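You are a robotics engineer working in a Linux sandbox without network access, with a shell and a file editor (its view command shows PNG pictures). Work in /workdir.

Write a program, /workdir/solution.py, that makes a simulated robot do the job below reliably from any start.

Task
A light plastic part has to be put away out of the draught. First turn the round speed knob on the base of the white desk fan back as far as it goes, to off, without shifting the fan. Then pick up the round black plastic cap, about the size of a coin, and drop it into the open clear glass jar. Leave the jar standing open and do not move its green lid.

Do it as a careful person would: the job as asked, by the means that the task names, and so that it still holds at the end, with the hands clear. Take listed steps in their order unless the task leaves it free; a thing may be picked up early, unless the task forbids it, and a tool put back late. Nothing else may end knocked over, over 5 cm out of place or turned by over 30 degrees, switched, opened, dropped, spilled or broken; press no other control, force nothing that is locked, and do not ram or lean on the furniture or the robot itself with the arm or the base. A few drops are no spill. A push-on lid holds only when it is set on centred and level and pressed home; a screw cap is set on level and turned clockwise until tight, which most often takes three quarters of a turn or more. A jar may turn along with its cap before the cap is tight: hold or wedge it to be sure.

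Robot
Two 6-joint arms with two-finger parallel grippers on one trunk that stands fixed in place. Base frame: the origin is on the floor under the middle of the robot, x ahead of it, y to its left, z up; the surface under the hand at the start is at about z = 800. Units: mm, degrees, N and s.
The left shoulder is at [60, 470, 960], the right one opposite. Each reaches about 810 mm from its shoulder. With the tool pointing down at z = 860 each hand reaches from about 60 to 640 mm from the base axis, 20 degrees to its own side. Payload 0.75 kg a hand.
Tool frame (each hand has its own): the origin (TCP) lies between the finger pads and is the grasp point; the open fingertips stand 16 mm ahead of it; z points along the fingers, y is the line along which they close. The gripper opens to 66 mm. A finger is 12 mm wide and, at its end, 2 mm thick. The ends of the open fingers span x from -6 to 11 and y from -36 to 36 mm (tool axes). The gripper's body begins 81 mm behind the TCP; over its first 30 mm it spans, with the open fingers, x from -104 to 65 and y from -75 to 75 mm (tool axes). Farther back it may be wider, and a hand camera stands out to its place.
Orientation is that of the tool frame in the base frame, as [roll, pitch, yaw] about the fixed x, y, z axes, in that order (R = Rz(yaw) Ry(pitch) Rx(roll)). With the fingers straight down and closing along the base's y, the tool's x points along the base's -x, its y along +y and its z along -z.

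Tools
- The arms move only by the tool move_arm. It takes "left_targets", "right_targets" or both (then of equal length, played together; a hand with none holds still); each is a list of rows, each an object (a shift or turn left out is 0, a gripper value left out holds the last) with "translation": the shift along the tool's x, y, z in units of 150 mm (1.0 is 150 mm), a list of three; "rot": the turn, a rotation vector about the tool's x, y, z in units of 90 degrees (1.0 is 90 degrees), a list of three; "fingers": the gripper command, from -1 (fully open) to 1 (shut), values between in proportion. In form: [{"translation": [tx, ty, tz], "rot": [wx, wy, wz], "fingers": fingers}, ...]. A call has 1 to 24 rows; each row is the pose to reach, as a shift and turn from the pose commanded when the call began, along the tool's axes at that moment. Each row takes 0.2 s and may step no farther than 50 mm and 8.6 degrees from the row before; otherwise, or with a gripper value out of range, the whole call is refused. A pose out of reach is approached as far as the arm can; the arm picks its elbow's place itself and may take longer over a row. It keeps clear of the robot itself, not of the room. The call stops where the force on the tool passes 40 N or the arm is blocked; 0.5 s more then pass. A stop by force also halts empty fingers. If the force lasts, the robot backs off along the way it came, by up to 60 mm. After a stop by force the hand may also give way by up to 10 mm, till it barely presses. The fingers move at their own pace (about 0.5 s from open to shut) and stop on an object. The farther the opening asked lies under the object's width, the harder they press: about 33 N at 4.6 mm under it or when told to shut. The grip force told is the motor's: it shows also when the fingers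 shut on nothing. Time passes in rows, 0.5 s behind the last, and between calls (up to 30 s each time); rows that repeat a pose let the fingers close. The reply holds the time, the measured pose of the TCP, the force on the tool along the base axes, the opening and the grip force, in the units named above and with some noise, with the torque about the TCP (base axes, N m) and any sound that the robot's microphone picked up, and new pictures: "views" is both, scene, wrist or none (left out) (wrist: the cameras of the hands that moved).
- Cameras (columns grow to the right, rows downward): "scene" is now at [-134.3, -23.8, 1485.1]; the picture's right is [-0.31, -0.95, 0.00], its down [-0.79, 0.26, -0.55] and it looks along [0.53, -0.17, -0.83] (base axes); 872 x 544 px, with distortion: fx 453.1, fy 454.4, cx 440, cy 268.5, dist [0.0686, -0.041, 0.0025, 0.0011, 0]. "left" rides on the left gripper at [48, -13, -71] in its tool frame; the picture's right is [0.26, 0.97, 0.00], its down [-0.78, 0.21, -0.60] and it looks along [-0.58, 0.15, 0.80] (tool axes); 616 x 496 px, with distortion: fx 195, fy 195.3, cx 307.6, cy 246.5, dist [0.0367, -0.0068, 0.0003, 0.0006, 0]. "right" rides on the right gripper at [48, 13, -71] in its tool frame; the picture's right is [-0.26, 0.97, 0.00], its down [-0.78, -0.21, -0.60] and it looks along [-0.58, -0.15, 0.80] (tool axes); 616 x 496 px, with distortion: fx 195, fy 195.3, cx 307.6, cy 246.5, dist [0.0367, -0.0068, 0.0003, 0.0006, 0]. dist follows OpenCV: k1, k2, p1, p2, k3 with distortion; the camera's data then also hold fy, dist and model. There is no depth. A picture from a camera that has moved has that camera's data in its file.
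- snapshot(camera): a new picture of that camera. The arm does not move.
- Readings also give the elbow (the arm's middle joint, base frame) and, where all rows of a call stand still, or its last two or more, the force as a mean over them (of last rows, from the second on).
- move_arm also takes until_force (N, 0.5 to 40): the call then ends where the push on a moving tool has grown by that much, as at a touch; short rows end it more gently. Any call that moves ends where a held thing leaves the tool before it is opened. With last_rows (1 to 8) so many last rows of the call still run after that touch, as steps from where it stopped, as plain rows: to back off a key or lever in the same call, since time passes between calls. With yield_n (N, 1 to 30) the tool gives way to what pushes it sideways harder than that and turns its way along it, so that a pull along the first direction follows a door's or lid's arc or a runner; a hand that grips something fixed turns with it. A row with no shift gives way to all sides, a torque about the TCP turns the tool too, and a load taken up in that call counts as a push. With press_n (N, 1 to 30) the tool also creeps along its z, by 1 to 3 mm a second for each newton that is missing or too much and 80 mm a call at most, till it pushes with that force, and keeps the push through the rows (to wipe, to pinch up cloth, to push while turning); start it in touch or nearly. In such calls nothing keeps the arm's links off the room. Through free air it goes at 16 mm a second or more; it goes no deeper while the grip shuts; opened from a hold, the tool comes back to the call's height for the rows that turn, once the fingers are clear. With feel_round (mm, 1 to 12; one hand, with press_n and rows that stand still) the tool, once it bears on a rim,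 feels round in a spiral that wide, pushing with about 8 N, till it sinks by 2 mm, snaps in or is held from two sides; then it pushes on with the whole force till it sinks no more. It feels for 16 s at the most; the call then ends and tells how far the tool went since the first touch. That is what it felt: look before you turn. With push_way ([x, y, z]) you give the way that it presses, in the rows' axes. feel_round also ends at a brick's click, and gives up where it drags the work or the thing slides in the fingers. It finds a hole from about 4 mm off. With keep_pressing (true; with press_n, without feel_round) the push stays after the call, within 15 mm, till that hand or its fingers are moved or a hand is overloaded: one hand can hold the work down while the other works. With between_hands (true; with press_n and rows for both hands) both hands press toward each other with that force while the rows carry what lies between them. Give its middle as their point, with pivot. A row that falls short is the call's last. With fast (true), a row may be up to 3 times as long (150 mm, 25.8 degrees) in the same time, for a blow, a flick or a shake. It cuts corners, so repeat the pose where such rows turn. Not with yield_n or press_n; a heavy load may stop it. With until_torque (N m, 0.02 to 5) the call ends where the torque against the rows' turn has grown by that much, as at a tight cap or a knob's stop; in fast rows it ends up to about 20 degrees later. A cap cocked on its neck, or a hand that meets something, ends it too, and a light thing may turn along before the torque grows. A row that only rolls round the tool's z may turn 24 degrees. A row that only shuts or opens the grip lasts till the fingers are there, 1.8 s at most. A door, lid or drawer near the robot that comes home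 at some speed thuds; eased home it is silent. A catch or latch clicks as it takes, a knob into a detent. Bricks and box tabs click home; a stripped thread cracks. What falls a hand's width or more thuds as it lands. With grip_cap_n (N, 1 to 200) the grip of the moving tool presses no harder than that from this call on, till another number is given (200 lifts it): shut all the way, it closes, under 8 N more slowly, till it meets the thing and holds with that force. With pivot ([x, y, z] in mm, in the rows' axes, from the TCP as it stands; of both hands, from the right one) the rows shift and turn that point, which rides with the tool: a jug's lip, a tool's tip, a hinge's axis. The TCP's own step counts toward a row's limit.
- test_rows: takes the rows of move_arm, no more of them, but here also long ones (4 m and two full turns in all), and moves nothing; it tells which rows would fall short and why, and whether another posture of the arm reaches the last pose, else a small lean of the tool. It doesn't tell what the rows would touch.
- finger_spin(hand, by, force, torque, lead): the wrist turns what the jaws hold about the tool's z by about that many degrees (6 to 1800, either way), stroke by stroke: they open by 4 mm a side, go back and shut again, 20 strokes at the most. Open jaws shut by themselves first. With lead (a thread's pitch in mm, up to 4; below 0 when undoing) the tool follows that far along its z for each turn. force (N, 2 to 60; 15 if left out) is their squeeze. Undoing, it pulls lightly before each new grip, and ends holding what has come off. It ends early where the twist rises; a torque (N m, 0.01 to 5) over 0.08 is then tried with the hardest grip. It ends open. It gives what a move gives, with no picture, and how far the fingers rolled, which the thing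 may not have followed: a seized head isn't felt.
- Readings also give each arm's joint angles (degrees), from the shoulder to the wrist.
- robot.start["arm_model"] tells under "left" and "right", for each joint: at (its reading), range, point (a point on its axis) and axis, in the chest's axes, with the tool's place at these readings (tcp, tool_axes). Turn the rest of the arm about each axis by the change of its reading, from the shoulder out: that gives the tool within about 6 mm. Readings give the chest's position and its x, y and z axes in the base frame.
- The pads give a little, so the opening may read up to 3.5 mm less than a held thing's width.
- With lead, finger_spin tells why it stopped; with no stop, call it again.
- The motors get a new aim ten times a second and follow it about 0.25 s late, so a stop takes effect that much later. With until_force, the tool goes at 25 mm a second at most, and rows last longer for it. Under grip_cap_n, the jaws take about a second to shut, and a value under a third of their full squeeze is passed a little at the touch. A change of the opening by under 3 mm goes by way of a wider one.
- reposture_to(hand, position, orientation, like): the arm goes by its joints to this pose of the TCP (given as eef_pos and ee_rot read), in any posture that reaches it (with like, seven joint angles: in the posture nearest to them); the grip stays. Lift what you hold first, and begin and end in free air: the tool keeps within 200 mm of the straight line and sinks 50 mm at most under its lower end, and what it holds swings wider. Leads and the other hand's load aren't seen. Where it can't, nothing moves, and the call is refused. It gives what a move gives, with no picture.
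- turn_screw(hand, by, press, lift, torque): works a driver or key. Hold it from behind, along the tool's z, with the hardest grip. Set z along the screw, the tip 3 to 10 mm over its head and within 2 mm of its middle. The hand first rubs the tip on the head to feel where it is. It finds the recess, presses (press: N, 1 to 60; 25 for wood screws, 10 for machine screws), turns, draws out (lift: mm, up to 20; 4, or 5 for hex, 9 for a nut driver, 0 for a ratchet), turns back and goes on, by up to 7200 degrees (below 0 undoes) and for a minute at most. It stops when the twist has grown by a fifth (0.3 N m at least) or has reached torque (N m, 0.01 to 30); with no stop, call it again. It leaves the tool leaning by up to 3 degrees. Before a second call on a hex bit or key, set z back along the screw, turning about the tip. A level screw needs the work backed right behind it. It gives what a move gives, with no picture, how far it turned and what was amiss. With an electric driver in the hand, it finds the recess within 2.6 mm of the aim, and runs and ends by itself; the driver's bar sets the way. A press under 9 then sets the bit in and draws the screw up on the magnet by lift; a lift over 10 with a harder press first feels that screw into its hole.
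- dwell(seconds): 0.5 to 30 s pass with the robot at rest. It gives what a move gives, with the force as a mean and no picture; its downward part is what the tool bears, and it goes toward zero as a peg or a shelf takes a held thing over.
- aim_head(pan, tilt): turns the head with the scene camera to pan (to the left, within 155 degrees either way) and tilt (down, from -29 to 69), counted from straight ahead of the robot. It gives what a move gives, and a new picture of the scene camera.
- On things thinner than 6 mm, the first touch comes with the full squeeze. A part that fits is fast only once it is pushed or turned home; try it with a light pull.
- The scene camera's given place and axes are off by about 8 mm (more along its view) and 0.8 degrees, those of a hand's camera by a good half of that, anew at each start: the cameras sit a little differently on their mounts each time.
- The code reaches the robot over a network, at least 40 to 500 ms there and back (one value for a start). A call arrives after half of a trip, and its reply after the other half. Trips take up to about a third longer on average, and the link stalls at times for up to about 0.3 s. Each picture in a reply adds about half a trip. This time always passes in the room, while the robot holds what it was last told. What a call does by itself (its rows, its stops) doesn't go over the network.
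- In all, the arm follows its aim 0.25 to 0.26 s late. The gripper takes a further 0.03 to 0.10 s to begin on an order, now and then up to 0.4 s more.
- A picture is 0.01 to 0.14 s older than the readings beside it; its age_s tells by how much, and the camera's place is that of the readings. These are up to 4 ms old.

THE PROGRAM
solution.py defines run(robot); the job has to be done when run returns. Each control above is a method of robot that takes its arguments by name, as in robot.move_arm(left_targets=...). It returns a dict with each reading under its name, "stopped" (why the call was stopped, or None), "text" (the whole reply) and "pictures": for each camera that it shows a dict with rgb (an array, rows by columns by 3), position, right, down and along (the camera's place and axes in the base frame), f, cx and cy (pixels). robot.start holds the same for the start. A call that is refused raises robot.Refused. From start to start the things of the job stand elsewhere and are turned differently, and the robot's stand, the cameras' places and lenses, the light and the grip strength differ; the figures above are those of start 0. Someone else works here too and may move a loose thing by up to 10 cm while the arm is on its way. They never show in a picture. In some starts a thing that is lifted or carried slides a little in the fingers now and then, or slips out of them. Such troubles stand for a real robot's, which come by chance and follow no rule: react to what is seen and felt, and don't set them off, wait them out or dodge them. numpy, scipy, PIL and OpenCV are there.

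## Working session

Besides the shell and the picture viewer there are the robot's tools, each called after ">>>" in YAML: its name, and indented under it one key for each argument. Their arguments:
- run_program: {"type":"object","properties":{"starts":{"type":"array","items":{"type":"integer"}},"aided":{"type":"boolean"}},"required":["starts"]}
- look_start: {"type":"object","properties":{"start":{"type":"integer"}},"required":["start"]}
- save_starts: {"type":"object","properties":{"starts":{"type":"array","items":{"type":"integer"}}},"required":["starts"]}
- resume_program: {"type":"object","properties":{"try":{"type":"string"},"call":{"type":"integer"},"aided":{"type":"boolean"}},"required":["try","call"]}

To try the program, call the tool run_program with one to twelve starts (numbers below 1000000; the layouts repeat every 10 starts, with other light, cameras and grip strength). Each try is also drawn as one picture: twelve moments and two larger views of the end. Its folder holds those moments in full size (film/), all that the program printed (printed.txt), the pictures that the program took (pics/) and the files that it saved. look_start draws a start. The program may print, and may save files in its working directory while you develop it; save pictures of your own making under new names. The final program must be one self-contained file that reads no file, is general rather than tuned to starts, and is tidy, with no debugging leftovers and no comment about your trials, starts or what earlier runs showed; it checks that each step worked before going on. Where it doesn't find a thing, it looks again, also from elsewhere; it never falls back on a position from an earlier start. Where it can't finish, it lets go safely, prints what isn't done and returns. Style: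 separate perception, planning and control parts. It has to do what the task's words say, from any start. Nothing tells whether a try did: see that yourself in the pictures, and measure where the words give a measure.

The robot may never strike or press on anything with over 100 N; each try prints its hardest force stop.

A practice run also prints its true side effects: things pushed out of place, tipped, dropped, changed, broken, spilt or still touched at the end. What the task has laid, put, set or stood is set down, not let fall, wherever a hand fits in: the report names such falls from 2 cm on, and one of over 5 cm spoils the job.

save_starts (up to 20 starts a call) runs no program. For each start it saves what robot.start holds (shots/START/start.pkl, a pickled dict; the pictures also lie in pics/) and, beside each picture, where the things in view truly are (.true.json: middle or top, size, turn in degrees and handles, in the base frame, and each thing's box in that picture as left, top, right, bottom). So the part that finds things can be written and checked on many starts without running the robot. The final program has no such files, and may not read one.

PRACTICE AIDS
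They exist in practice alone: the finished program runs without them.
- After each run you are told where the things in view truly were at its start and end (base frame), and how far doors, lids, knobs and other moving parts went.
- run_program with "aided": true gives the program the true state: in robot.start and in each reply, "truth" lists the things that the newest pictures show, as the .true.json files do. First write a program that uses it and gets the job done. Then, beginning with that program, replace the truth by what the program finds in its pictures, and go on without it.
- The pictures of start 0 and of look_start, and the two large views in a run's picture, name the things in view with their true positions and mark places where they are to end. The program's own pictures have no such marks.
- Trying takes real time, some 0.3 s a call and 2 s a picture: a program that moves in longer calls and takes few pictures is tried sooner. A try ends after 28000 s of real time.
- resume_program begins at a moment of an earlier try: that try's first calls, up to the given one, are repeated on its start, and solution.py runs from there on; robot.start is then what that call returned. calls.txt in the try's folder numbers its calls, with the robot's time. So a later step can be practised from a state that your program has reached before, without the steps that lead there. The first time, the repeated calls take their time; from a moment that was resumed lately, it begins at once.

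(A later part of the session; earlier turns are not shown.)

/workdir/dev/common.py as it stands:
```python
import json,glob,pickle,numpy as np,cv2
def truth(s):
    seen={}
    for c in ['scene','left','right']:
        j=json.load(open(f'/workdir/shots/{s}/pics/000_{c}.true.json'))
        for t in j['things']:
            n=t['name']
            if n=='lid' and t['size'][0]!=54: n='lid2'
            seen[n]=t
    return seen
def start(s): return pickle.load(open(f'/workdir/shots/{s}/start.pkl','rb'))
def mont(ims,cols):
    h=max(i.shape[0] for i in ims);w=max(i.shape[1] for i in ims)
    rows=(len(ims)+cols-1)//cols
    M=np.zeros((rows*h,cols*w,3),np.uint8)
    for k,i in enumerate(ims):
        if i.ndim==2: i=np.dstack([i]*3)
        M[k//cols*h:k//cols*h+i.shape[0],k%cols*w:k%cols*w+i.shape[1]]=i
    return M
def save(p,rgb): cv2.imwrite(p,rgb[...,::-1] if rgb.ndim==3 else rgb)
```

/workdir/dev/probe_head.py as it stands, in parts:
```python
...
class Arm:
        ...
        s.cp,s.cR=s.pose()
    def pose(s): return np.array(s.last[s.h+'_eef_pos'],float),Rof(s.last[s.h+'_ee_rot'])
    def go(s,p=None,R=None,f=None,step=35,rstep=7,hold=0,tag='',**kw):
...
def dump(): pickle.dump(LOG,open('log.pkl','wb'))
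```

View /tmp/m.png

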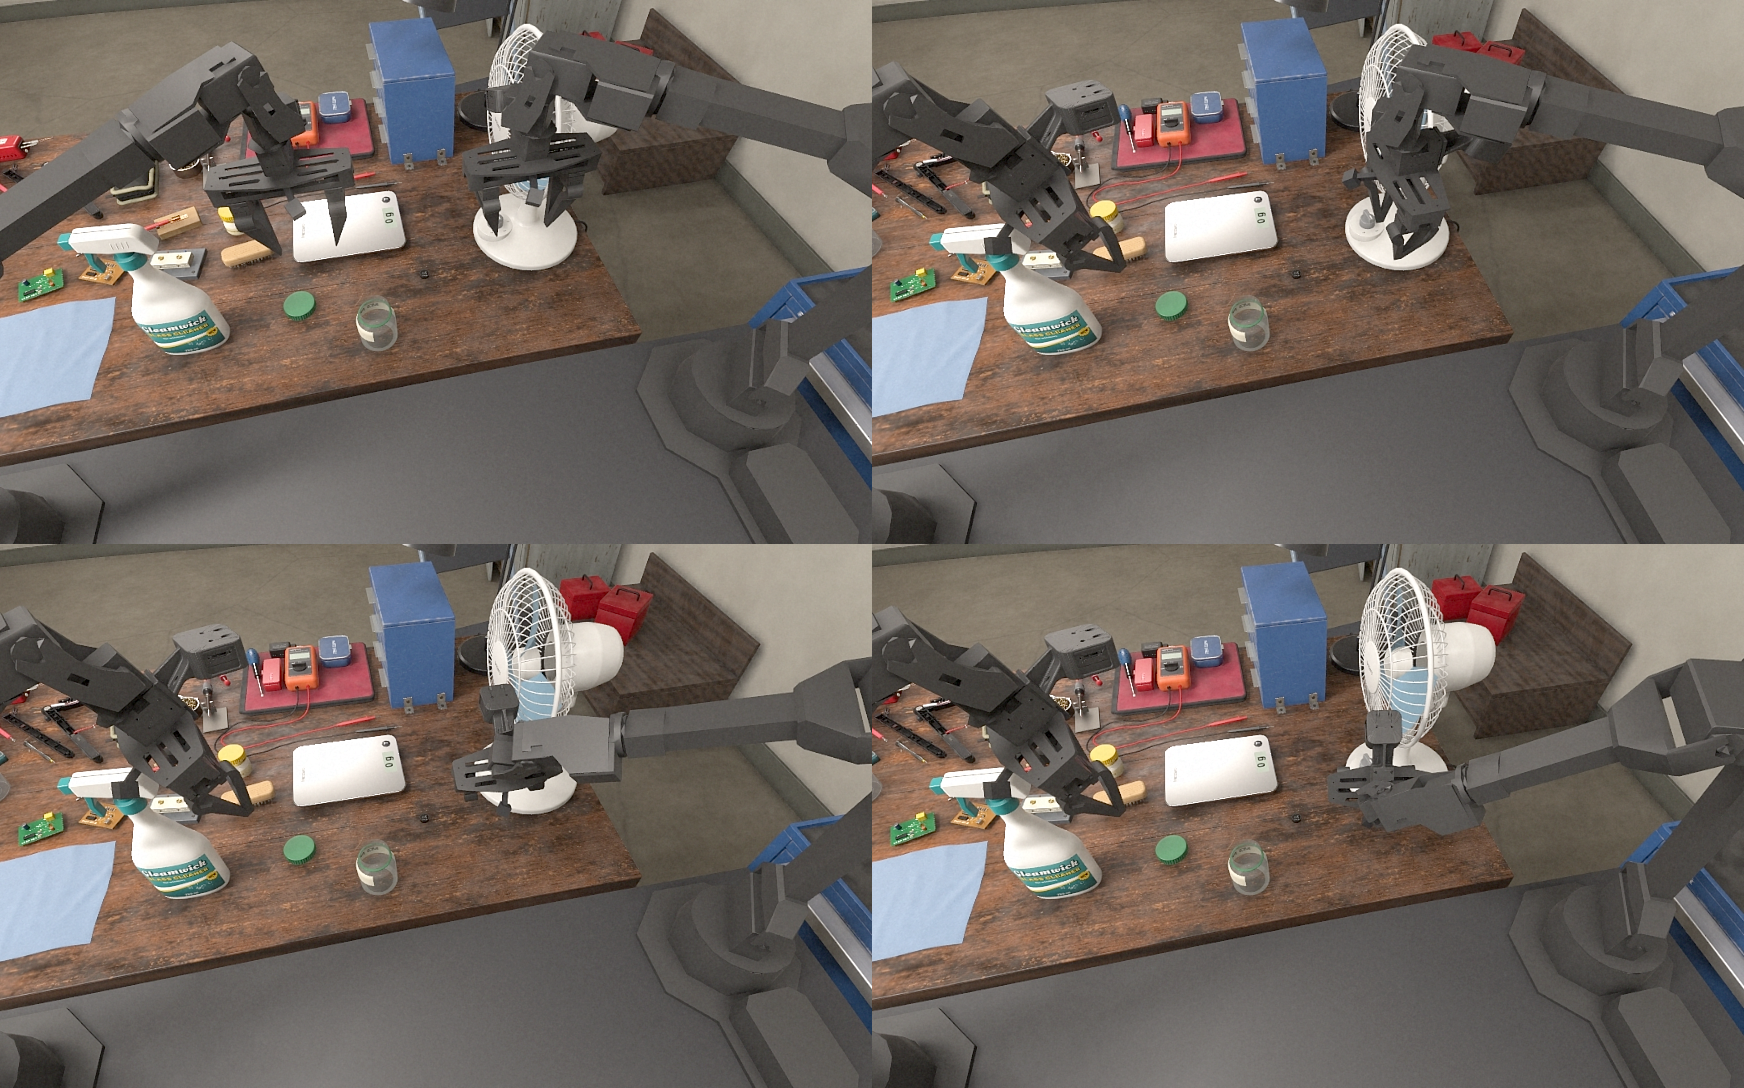

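View /tmp/m2.png

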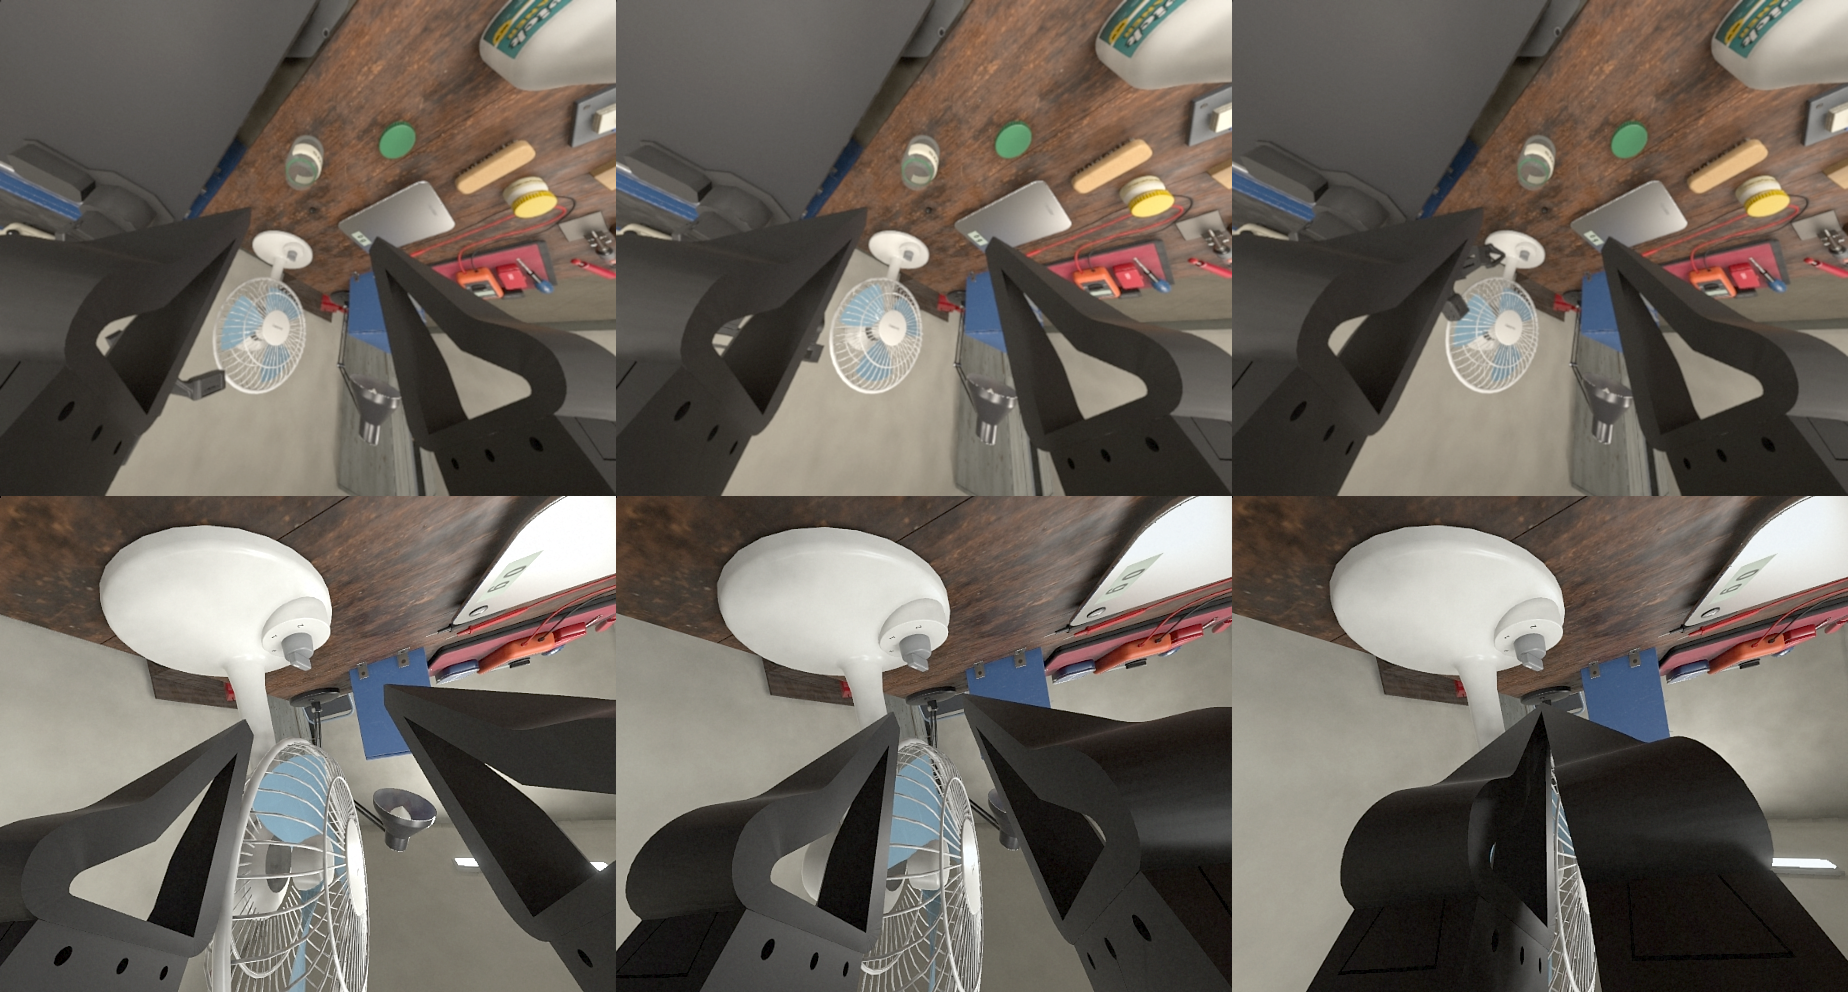

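```bash
cd /workdir/dev; cat > reg.py <<'E'
import numpy as np, cv2
from scipy.spatial.transform import Rotation as Rot
from scipy.optimize import least_squares
TABLE_Z=800.
class View:
    def __init__(s,pic):
        s.rgb=np.ascontiguousarray(pic['rgb'])
        s.K=np.array([[pic['f'],0,pic['cx']],[0,pic.get('fy',pic['f']),pic['cy']],[0,0,1.]])
        s.dist=np.array(pic.get('dist',np.zeros(5)),float)
        s.R=Rot.from_matrix(np.column_stack([pic['right'],pic['down'],pic['along']])).as_matrix()
        s.p=np.array(pic['position'],float)
        s.R0=s.R.copy();s.p0=s.p.copy()
        s.gray=s.rgb.astype(np.float32)@np.array([.5,.35,.15],np.float32)
    def project(s,P,R=None,p=None):
        R=s.R if R is None else R;p=s.p if p is None else p
        c=(np.asarray(P,float)-p)@R
        z=np.maximum(c[...,2],1e-3)
        x=np.clip(c[...,0]/z,-50,50);y=np.clip(c[...,1]/z,-50,50)
        k1,k2,p1,p2,k3=s.dist
        lim=1.1*((s.K[0,2]/s.K[0,0])**2+(s.K[1,2]/s.K[1,1])**2)
        r2=x*x+y*y; ok=r2<lim; r2=np.minimum(r2,lim)
        g=1+r2*(k1+r2*(k2+r2*k3))
        u=x*g+ok*(2*p1*x*y+p2*(r2+2*x*x));v=y*g+ok*(p1*(r2+2*y*y)+2*p2*x*y)
        return np.stack([u*s.K[0,0]+s.K[0,2],v*s.K[1,1]+s.K[1,2]],-1)
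    def rays(s,uv):
        uv=np.asarray(uv,float)
        n=cv2.undistortPointsIter(uv.reshape(-1,1,2),s.K,s.dist,None,None,(3,30,1e-6)).reshape(-1,2)
        d=np.c_[n,np.ones(len(n))]@s.R.T
        return (d/np.linalg.norm(d,axis=1,keepdims=True)).reshape(uv.shape[:-1]+(3,))
    def hit(s,uv,z):
        d=s.rays(uv);return s.p+d*((z-s.p[2])/d[...,2:3])
    def ortho(s,G,img=None):
        uv=s.project(G).astype(np.float32)
        img=s.gray if img is None else img
        h,w=img.shape[:2]
        return cv2.remap(img,uv[...,0],uv[...,1],cv2.INTER_LINEAR,borderMode=cv2.BORDER_REPLICATE),(uv[...,0]>1)&(uv[...,0]<w-2)&(uv[...,1]>1)&(uv[...,1]<h-2)
def grid(x0,x1,y0,y1,z,res):
    X,Y=np.meshgrid(np.arange(x0,x1,res),np.arange(y0,y1,res),indexing='ij')
    return np.dstack([X,Y,np.full(X.shape,z)]).astype(float)
def wood(v):
    b=cv2.GaussianBlur(v.rgb.astype(np.float32),(0,0),2.0)+4
    m=((b[...,0]>1.22*b[...,2])&(b[...,0]>1.13*b[...,1])&(b[...,0]<2.6*b[...,1])).astype(np.uint8)
    m=cv2.morphologyEx(m,cv2.MORPH_OPEN,np.ones((5,5),np.uint8))
    return cv2.morphologyEx(m,cv2.MORPH_CLOSE,np.ones((11,11),np.uint8)).astype(np.float32)
RES=2.
G=grid(150,760,-560,360,TABLE_Z,1.)
G2=cv2.resize(G,None,fx=.5,fy=.5,interpolation=cv2.INTER_AREA)
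def texture(v):
    if not hasattr(v,'wood'): v.wood=wood(v)
    o,ok=v.ortho(G,np.dstack([np.log(v.gray+10),v.wood]))
    o[...,1]*=ok
    o=cv2.resize(o,None,fx=.5,fy=.5,interpolation=cv2.INTER_AREA)
    m=cv2.erode((o[...,1]>.9).astype(np.float32),np.ones((3,3),np.uint8))
    bl=lambda s:cv2.GaussianBlur(o[...,0]*m,(0,0),s)/(cv2.GaussianBlur(m,(0,0),s)+1e-4)
    return (bl(.8)-bl(5))*m,m
def register(v,ref,verbose=False):
    T,M=ref;H=12
    for search,tol in ((28,5.),(6,2.),(3,1.5)):
        t,m=texture(v)
        A=[];B=[]
        cov=cv2.blur(m,(2*H+1,)*2)
        for i in range(H,t.shape[0]-H,10):
            for j in range(H,t.shape[1]-H,10):
                if cov[i,j]<.7: continue
                i0,j0=max(0,i-H-search),max(0,j-H-search)
                sc=cv2.matchTemplate(T[i0:i+H+search+1,j0:j+H+search+1],t[i-H:i+H+1,j-H:j+H+1],cv2.TM_CCOEFF_NORMED)
                a,b=np.unravel_index(sc.argmax(),sc.shape)
                if sc[a,b]<.45 or not(0<a<sc.shape[0]-1 and 0<b<sc.shape[1]-1): continue
                sub=lambda l,c,r:.5*(l-r)/min(l-2*c+r,-1e-6)
                di=i0+H+a+sub(*sc[a-1:a+2,b])-i;dj=j0+H+b+sub(*sc[a,b-1:b+2])-j
                A.append(G2[i,j]);B.append(G2[i,j]+[di*RES,dj*RES,0])
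        if len(A)<10: return None
        A=np.array(A);B=np.array(B)
        Hm,inl=cv2.findHomography(A[:,:2],B[:,:2],cv2.RANSAC,tol,maxIters=4000)
        inl=inl.ravel()>0
        if inl.sum()<10: return None
        d=(A[inl]-v.p)@v.R;B=B[inl]
        w=200/np.maximum(np.linalg.norm(d,axis=1),200)
        def res(x):
            r=d@(Rot.from_rotvec(x[:3]).as_matrix()@v.R).T;p=v.p+x[3:]
            return (((p+r*((TABLE_Z-p[2])/r[:,2:3]))-B)[:,:2]*w[:,None]).ravel()
        o=least_squares(res,np.zeros(6),loss='soft_l1',x_scale=[.005]*3+[1]*3)
        v.R=Rot.from_rotvec(o.x[:3]).as_matrix()@v.R;v.p=v.p+o.x[3:]
        if verbose: print('  ',len(A),inl.sum(),np.std(o.fun).round(2))
    return int(inl.sum()),round(float(np.std(o.fun)),2)
E
cat > t1.py <<'E'
from common import *
from reg import *
import time
def rep(r,h,ref):
    v=View(r['pictures'][h]);t=time.time();q=register(v,ref)
    dR=v.R@v.R0.T;tcp=np.array(r[h+'_eef_pos'])
    print(h,q,'dcam',(v.p-v.p0).round(1),'dtcp',(v.p+dR@(tcp-v.p0)-tcp).round(1),'drot',Rot.from_matrix(dR).as_rotvec(degrees=True).round(2),round(time.time()-t,2))
    return v
if __name__=='__main__':
  L=pickle.load(open('../runs/002_start0/log.pkl','rb'))
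  ref=texture(View(L[4]['pictures']['scene']))
  for i,r in enumerate(L):
    for h in ('left','right'):
        if h in r['pictures']: print(i,end=' ');v=rep(r,h,ref)
  save('/tmp/m.png',mont([np.clip(128+400*x,0,255).astype(np.uint8) for x in (ref[0],texture(v)[0])],2))
  for s in range(1,14):
    r=start(s);ref=texture(View(r['pictures']['scene']));print(s,end=' ');rep(r,'right',ref)
E
python3 t1.py
```

```text
0 left (318, 0.28) dcam [10.8  8.4 17.8] dtcp [ 6.4  3.  14.2] drot [-3.4   3.67 -1.38] 0.54
0 right (284, 0.3) dcam [18.2 -8.7  6.6] dtcp [18.3 -9.3  6.8] drot [-1.18  0.13  0.98] 0.45
2 right (307, 0.27) dcam [18.3 -9.   6.2] dtcp [18.4 -9.6  6.5] drot [-1.25  0.11  1.02] 0.48
3 left (341, 0.3) dcam [ 6.3 13.6 12.1] dtcp [ 3.1 10.8 12.2] drot [-2.64  3.08 -0.48] 0.62
4 right (162, 0.18) dcam [13.5 -6.   5.3] dtcp [14.5 -7.8  6.3] drot [-1.21  0.09  1.25] 0.34
5 Traceback (most recent call last):
  File "/workdir/dev/t1.py", line 14, in <module>
    if h in r['pictures']: print(i,end=' ');v=rep(r,h,ref)
                                              ~~~^^^^^^^^^
  File "/workdir/dev/t1.py", line 6, in rep
    dR=v.R@v.R0.T;tcp=np.array(r[h+'_eef_pos'])
                               ~^^^^^^^^^^^^^^
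KeyError: 'left_eef_pos'
```

View /tmp/m.png

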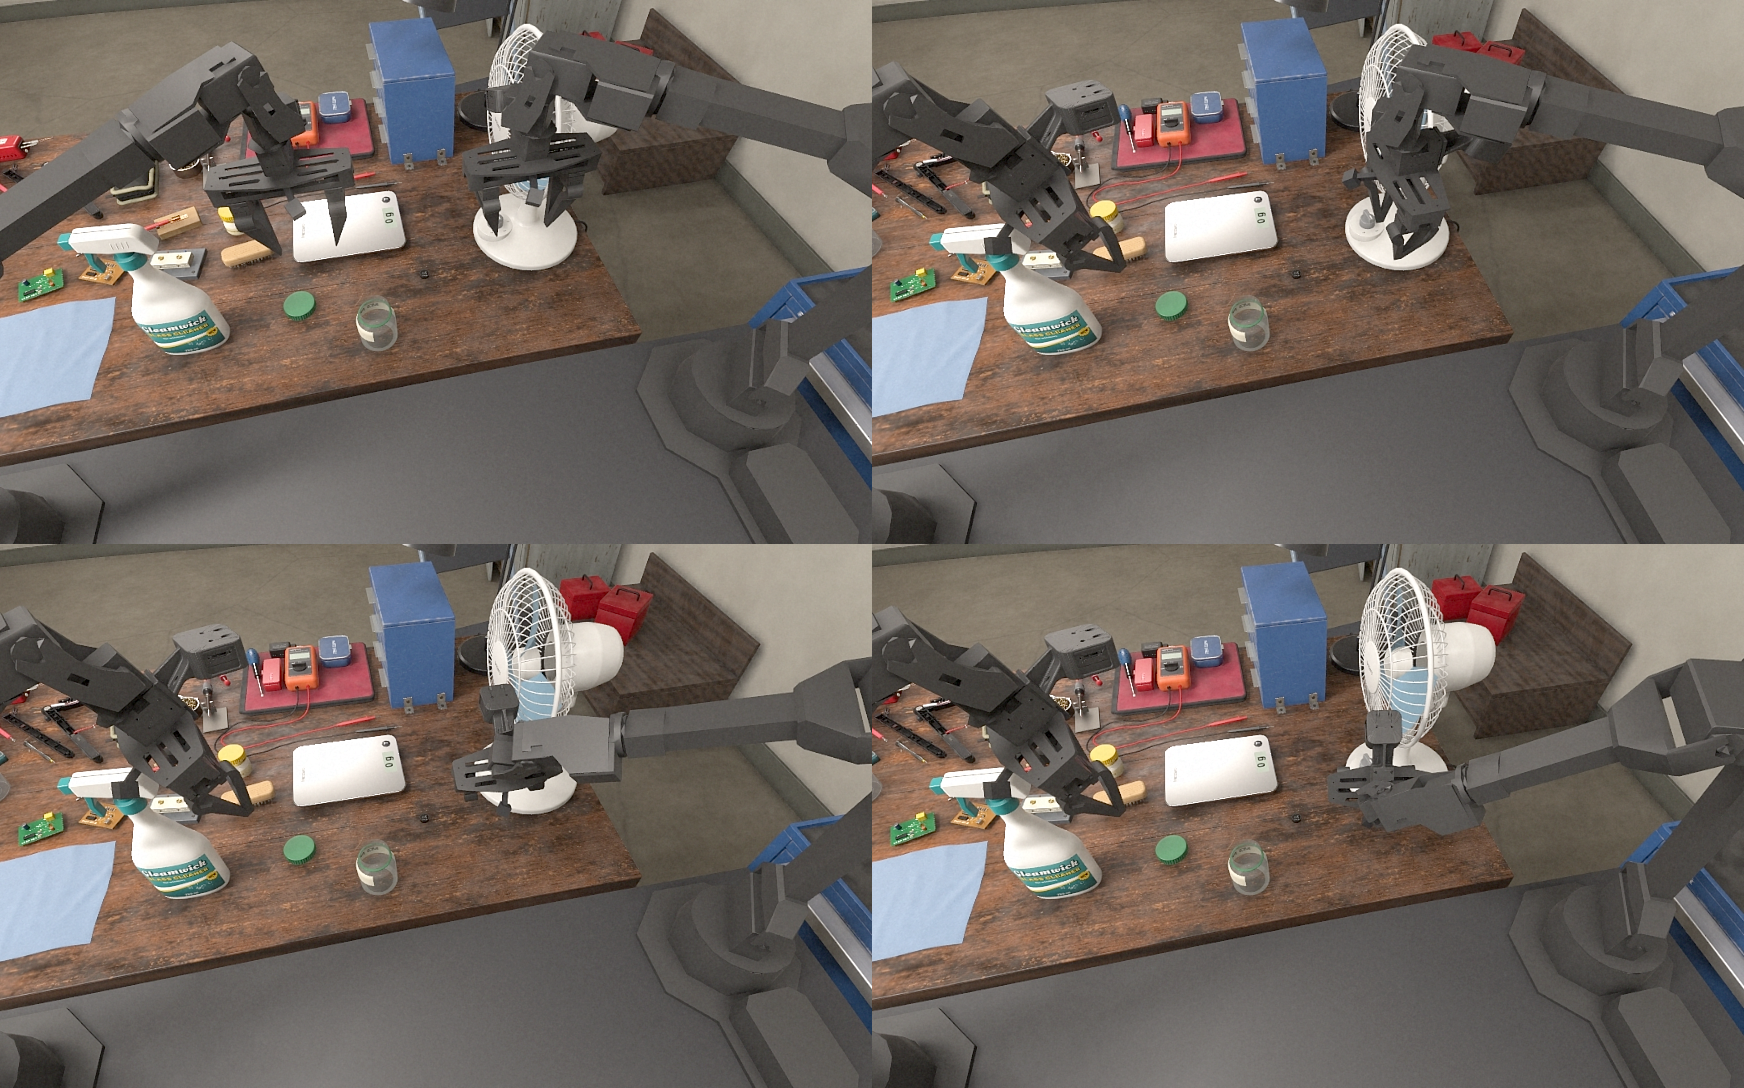

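```bash
cd /workdir/dev; sed -i "s/if h in r\['pictures'\]:/if h in r['pictures'] and h+'_eef_pos' in r:/" t1.py; python3 t1.py
```

```text
0 left (318, 0.28) dcam [10.8  8.4 17.8] dtcp [ 6.4  3.  14.2] drot [-3.4   3.67 -1.38] 0.56
0 right (284, 0.3) dcam [18.2 -8.7  6.6] dtcp [18.3 -9.3  6.8] drot [-1.18  0.13  0.98] 0.47
2 right (307, 0.27) dcam [18.3 -9.   6.2] dtcp [18.4 -9.6  6.5] drot [-1.25  0.11  1.02] 0.48
3 left (341, 0.3) dcam [ 6.3 13.6 12.1] dtcp [ 3.1 10.8 12.2] drot [-2.64  3.08 -0.48] 0.65
4 right (162, 0.18) dcam [13.5 -6.   5.3] dtcp [14.5 -7.8  6.3] drot [-1.21  0.09  1.25] 0.68
7 right (191, 0.3) dcam [ 26.3 -10.2   1.6] dtcp [ 26.3 -12.    2.2] drot [-2.08 -0.04 -0.29] 0.53
8 right (78, 0.22) dcam [ 31.8 -12.7   1.8] dtcp [ 31.3 -14.3   3.8] drot [-2.13 -0.68 -1.06] 0.38
26 right (78, 0.22) dcam [ 31.7 -12.8   2. ] dtcp [ 31.2 -14.3   4.2] drot [-2.23 -0.78 -1.06] 0.36
27 right (71, 0.22) dcam [ 31.5 -12.9   2.3] dtcp [ 31.  -14.4   4.5] drot [-2.21 -0.76 -1.03] 0.36
1 right (302, 0.31) dcam [ 22.9 -21.6  13.9] dtcp [ 21.6 -24.2  13.6] drot [ 1.14 -0.   -4.81] 0.54
2 right (321, 0.22) dcam [20.4 -0.6 -6.4] dtcp [19.6  4.5 -7.7] drot [1.53 1.17 3.86] 0.53
3 right (341, 0.22) dcam [-2.1 12.2 -3.1] dtcp [ 1.1 13.1 -1. ] drot [-1.04 -2.15  2.47] 0.6
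4 right (148, 0.19) dcam [ 2.2 10.5  0.3] dtcp [ 0.5  9.8 -0.7] drot [ 1.43  0.81 -3.06] 0.41
5 right (336, 0.13) dcam [ 4.6 10.9  0.9] dtcp [ 2.4  8.7 -0. ] drot [-1.45  1.64 -0.5 ] 0.53
6 right (211, 0.13) dcam [-2.5 18.2  3.4] dtcp [-1.9 19.6  3.6] drot [ 0.54 -0.37  0.9 ] 0.41
7 right (339, 0.25) dcam [-2.7 -7.1 -0.1] dtcp [-2.6 -5.3 -0.3] drot [0.27 0.21 1.81] 0.63
8 right (318, 0.2) dcam [-5.  11.3 -2.7] dtcp [-3.8 14.9 -2.5] drot [ 2.91 -0.93 -0.08] 0.48
9 right (229, 0.15) dcam [-9.3 12.8  0.8] dtcp [-5.5 11.7  3.6] drot [-2.5  -2.65  2.36] 0.41
10 right (272, 0.3) dcam [-0.5 10.  -5.9] dtcp [-0.8 12.1 -6.4] drot [0.15 0.64 2.34] 0.52
11 right (332, 0.17) dcam [-7.9 -6.   8.8] dtcp [-10.4  -7.7   7.5] drot [ 1.61  1.04 -4.54] 0.62
12 right (325, 0.2) dcam [ 4.1 -7.3  7.6] dtcp [ 2.4 -1.5  5.7] drot [1.69 1.99 4.66] 0.55
13 right (283, 0.25) dcam [-26.3   6.9  -4.9] dtcp [-23.5   8.3  -3.3] drot [-1.16 -1.66  3.29] 0.6
```

```bash
cd /workdir/dev; cat > t2.py <<'E'
from common import *
from reg import *
S=[s for s in range(20) if s!=17]
def bview(s,c):
    v=View(start(s)['pictures'][c]);off=np.array([480,-260,847.])-truth(s)['desk fan speed dial']['centre']
    v.p=v.p+off;v.p0=v.p0+off;return v
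V={s:bview(s,'scene') for s in S}
r=V[4]
for it in range(3):
    ref=texture(r)
    for s in S:
        if s!=4: register(V[s],ref)
    # mean table position of reference pixels by the nominal poses
    P=grid(250,700,-400,400,800,100).reshape(-1,3);Q=[]
    for s in S:
        v=V[s];d=((P-v.p)@v.R)@v.R0.T;Q.append(v.p0+d*((800-v.p0[2])/d[:,2:3]))
    Q=np.mean(Q,0);uv=r.project(P)
    print(np.abs(Q-P).max())
    if it<2:
      o=least_squares(lambda x:(r.project(Q,Rot.from_rotvec(x[:3]).as_matrix()@r.R,r.p+x[3:])-uv).ravel(),np.zeros(6))
      r.R=Rot.from_rotvec(o.x[:3]).as_matrix()@r.R;r.p=r.p+o.x[3:]
acc=0;w=0;E=[]
for s in S:
    v=V[s];t,m=texture(v);acc=acc+t;w=w+m
    j=json.load(open(f'/workdir/shots/{s}/pics/000_scene.true.json'));off=np.array([480,-260,847.])-truth(s)['desk fan speed dial']['centre']
    e=[]
    for t in j['things']:
        if t['name'] in('hinge cap','desk fan speed dial'):
            b=t['box'];e.append((v.hit([(b[0]+b[2])/2,(b[1]+b[3])/2],t['centre'][2])-off-t['centre'])[:2].round(1))
    print(s,(v.p-v.p0).round(1),Rot.from_matrix(v.R@v.R0.T).as_rotvec(degrees=True).round(2),e)
ref=((acc/(w+1e-3)).astype(np.float32),(w>0).astype(np.float32))
Hs={}
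for s in S:
    v=bview(s,'right');print(s,register(v,ref),(v.p-v.p0).round(1),Rot.from_matrix(v.R@v.R0.T).as_rotvec(degrees=True).round(2),v.p.round());Hs[s]=v
pickle.dump((ref,V,Hs),open('bench.pkl','wb'))
E
python3 t2.py
```

```text
7.067319340324389
0.022599245555312564
0.02643356691599763
0 [-3.1 -7.6 -5.5] [0.62 1.   0.45] [array([3.1, 1.8]), array([1. , 2.1])]
1 [-7.4 14.8 -3.3] [0.94 0.57 0.27] [array([3.8, 2. ]), array([1.4, 1.8])]
2 [-7.8  2.   3.4] [ 0.05  0.61 -0.93] [array([4. , 1.6]), array([1.8, 0.9])]
3 [-6.1  1.9  5.5] [-0.21 -0.15 -0.21] [array([1.9, 1.4]), array([-0. ,  2.7])]
4 [ 1.7 -2.2 -4.3] [-0.16 -0.01 -0.06] [array([3.6, 2.1]), array([0.5, 1.3])]
5 [ -2.2 -10.5   4.7] [0.33 0.21 0.05] [array([3. , 2.9]), array([-0.4,  1.8])]
6 [-6.7 -5.7  6. ] [ 0.02 -0.2   0.19] [array([1.9, 3.1]), array([0.8, 0.9])]
7 [3.8 4.  2. ] [-0.56  0.36  0.51] [array([2.8, 2.4]), array([1. , 1.4])]
8 [-3.2 -4.8  6.5] [-0.36  0.22  0.15] [array([2.7, 2.9]), array([0.4, 0.9])]
9 [ 6.7 -3.2  4.9] [-0.13 -0.2   0.03] [array([0.7, 1.6]), array([-0.4,  2. ])]
10 [ 0.2 -0.6 -3.1] [-0.95 -0.06 -0.6 ] [array([2.6, 2.9]), array([0.5, 3. ])]
11 [-0.1  5.6 -4.4] [-0.11 -0.29  0.22] [array([3.5, 3.9]), array([1.3, 1. ])]
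12 [ 7.6  7.4 -4.4] [ 0.47  0.29 -0.89] [array([2.6, 1.6]), array([1.4, 1.5])]
13 [8.9 5.  7.8] [-0.17 -0.89 -0.62] [array([2. , 2.1]), array([0. , 2.7])]
14 [0.8 0.4 0.9] [-0.28 -0.64 -0.4 ] [array([2.2, 3.3]), array([-0. ,  1.9])]
15 [-9.8 -0.8 -1.6] [ 0.16 -0.35 -0.15] [array([3.1, 0. ]), array([-1. ,  1.7])]
16 [  6.5  -3.5 -14.5] [ 0.03 -0.9   0.69] [array([3.4, 1.9]), array([0.6, 2.2])]
18 [ 6.8  1.6 -2.3] [-0.19  0.12  0.44] [array([1.1, 2.9]), array([1.4, 1.8])]
19 [ 1.9 -3.6  3.2] [0.37 0.07 0.76] [array([3.3, 0.7]), array([1. , 2.3])]
0 (295, 0.11) [ 3.8 -6.1 -0.4] [-0.78  1.03  1.52] [ 231. -215. 1146.]
1 (287, 0.15) [6.1 5.3 5. ] [ 1.84  0.3  -4.88] [ 234. -253. 1214.]
2 (331, 0.16) [ 4.7 -3.7 -6.5] [1.6  1.75 3.  ] [ 229. -217. 1140.]
3 (361, 0.17) [-3.7  9.4  1.1] [-1.17 -2.24  2.32] [ 247. -219. 1203.]
4 (148, 0.19) [ 3.9  7.8 -0.8] [ 1.39  1.14 -3.  ] [ 289. -355. 1175.]
5 (355, 0.1) [1.5 3.4 1.2] [-1.26  1.72 -0.58] [ 205. -223. 1211.]
6 (216, 0.15) [-2.5 10.9  7.3] [ 0.6  -0.53  1.07] [ 285. -319. 1214.]
7 (370, 0.16) [ 1.5 -5.5  1.8] [0.03 0.7  2.59] [ 213. -216. 1171.]
8 (349, 0.13) [-4.4  2.   2.1] [ 2.74 -0.56  0.27] [ 221. -253. 1208.]
9 (237, 0.12) [2.4 6.4 5.7] [-2.6  -2.77  2.44] [ 240. -287. 1255.]
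10 (283, 0.15) [ 2.  -2.9 -1.6] [-0.43  1.15  2.19] [ 262. -275. 1231.]
11 (351, 0.16) [-6.8  0.8  7.7] [ 1.53  0.77 -4.31] [ 237. -237. 1206.]
12 (336, 0.14) [-0.1  1.5  1.4] [1.95 2.05 3.59] [ 276. -251. 1197.]
13 (316, 0.19) [-5.5  3.3  2.2] [-1.37 -2.31  2.57] [ 230. -246. 1148.]
14 (56, 0.15) [19.1 -3.9  6.5] [ 1.91  3.29 -4.06] [ 375. -385. 1184.]
15 (190, 0.15) [-0.5  2.5 10.3] [-0.1   1.35 -0.86] [ 263. -365. 1224.]
16 (328, 0.16) [ 3.5  4.  -2.2] [ 0.65 -0.91  0.31] [ 245. -239. 1178.]
18 (296, 0.11) [-8.3  5.3  5. ] [ 2.56 -0.72  0.19] [ 170. -297. 1258.]
19 (260, 0.13) [ 8.5  5.2 -0.1] [-2.56 -2.63  1.98] [ 272. -261. 1244.]
```

```bash
cd /workdir/dev; cat > t3.py <<'E'
from common import *
from reg import *
ref,V,Hs=pickle.load(open('bench.pkl','rb'))
ims=[]
for v in (Hs[18],Hs[8],Hs[7]):
    # resample on plane x=481 : y right->left, z up
    Y,Z=np.meshgrid(np.arange(-200,-450,-.4),np.arange(1240,780,-.4))
    o,_=v.ortho(np.dstack([np.full(Y.shape,481.),Y+1.5,Z]),v.rgb)
    o=(255*(o/255.)**.7).astype(np.uint8)
    for y in range(-200,-450,-20):
        c=int((-200-y)/.4);o[::4,c]=(255,0,0);cv2.putText(o,str(-y),(c,12),0,.4,(255,255,0))
    for z in range(800,1240,20):
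        c=int((1240-z)/.4);o[c,::4]=(255,0,0);cv2.putText(o,str(z),(0,c),0,.4,(255,255,0))
    ims.append(o)
save('/tmp/m.png',mont(ims,3))
E
python3 t3.py
```

```text
(no output)
```

View /tmp/m.png

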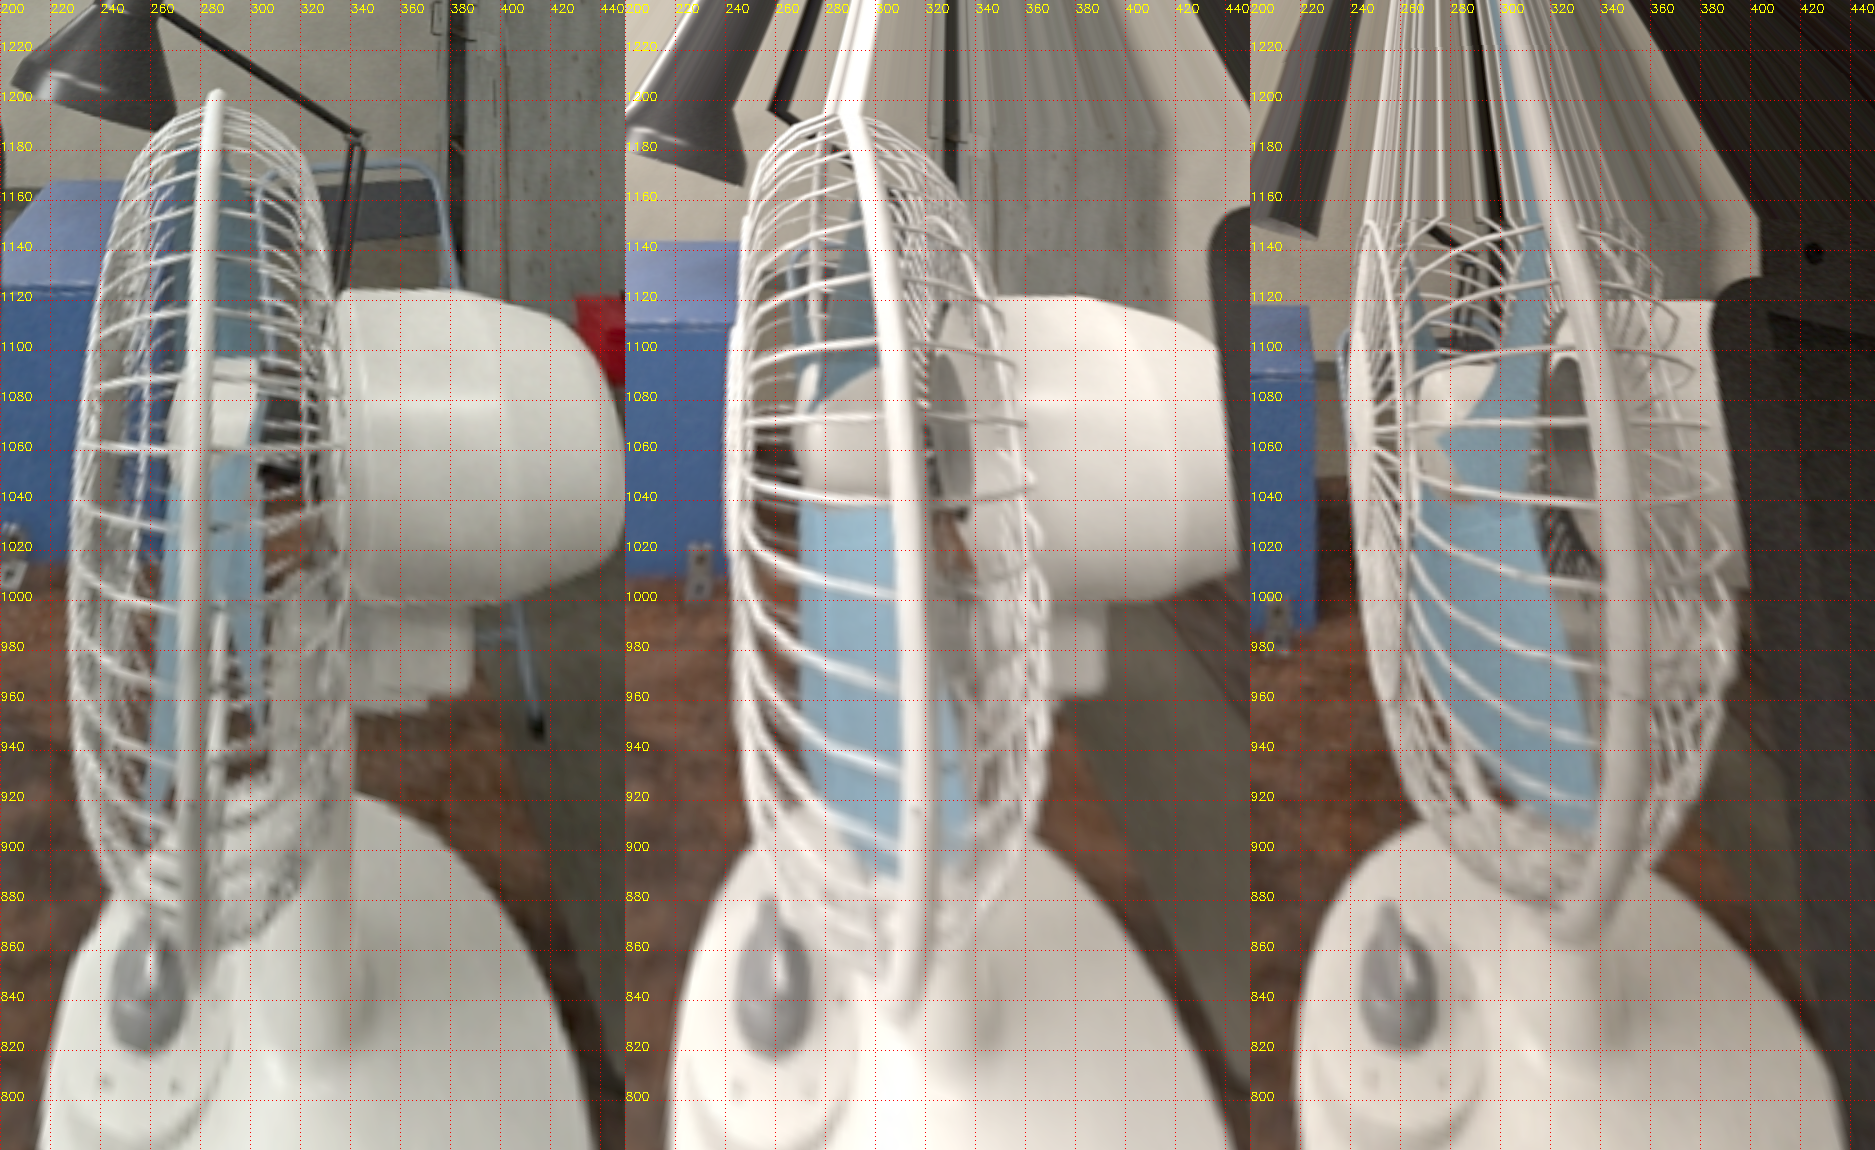

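```bash
cd /workdir/dev; cat > draw.py <<'E'
from common import *
from reg import *
def circ(c,r,n=60):
    a=np.linspace(0,2*np.pi,n);return np.array(c)+np.c_[r*np.cos(a),r*np.sin(a),0*a]
def crop(v,P,half,scale,lines,gamma=1.):
    c=v.project(P);M=np.array([[scale,0,(half-c[0])*scale],[0,scale,(half-c[1])*scale]])
    o=cv2.warpAffine(v.rgb,M,(int(2*half*scale),)*2,flags=cv2.INTER_CUBIC)
    o=(255*(o/255.)**gamma).astype(np.uint8)
    for l in lines:
        uv=v.project(l)*scale+M[:,2]
        cv2.polylines(o,[np.round(uv*16).astype(np.int32)],False,(255,0,0),1,cv2.LINE_AA,4)
    return o
def box(x0,x1,y0,y1,z0,z1):
    L=[]
    t=np.linspace(0,1,8)[:,None]
    C=np.array([[x,y,z] for x in(x0,x1) for y in(y0,y1) for z in(z0,z1)],float)
    for i in range(8):
        for b in(1,2,4):
            if not i&b: L.append(C[i]+t*(C[i|b]-C[i]))
    return L
E
cat > t4.py <<'E'
from draw import *
ref,V,Hs=pickle.load(open('bench.pkl','rb'))
L=pickle.load(open('../runs/002_start0/log.pkl','rb'))
k=np.array([480.7,-258.2,0])
lines=[circ(k+[0,0,836],15),circ(k+[0,0,850],13.5),circ(k+[0,0,836],33),circ(k+[0,-60,800],100),circ(k+[0,-60,812],100),np.array([k+[-14,-2,858],k+[14,2,858]])]
ims=[]
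for i in (7,8):
    v=View(L[i]['pictures']['right']);print(register(v,ref),v.p)
    ims.append(crop(v,k+[0,0,845],40,7.5,lines))
ims.append(crop(v,k+[0,-50,825],150,2,lines))
for i,h in ((4,'left'),(4,'right'),(2,'right')):
    v=View(L[i]['pictures']['scene']);register(v,ref)
    w=View(L[i if h=='right' else 3]['pictures'][h]);register(w,ref);dR=w.R@w.R0.T
    p=w.p+dR@(L[i][h+'_eef_pos']-w.p0);R=dR@Rot.from_euler('xyz',L[i][h+'_ee_rot'],degrees=True).as_matrix()
    s=1 if h=='right' else -1
    ls=box(-36,32,-75,75,-95,-66)+box(-114,-66,-21,21,-134,-95)+box(43,65,s*14-10,s*14+10,-89,-69)+box(-6,6,-36,36,0,16)
    ims.append(crop(v,p+R@[0,0,-90],120,2.5,[p+l@R.T for l in ls],.55))
save('/tmp/m.png',mont(ims,3))
E
python3 t4.py
```

```text
(215, 0.22) [ 260.5487434  -193.76979891  990.50645476]
(95, 0.18) [ 288.66123232 -198.5709374   937.32551798]
```

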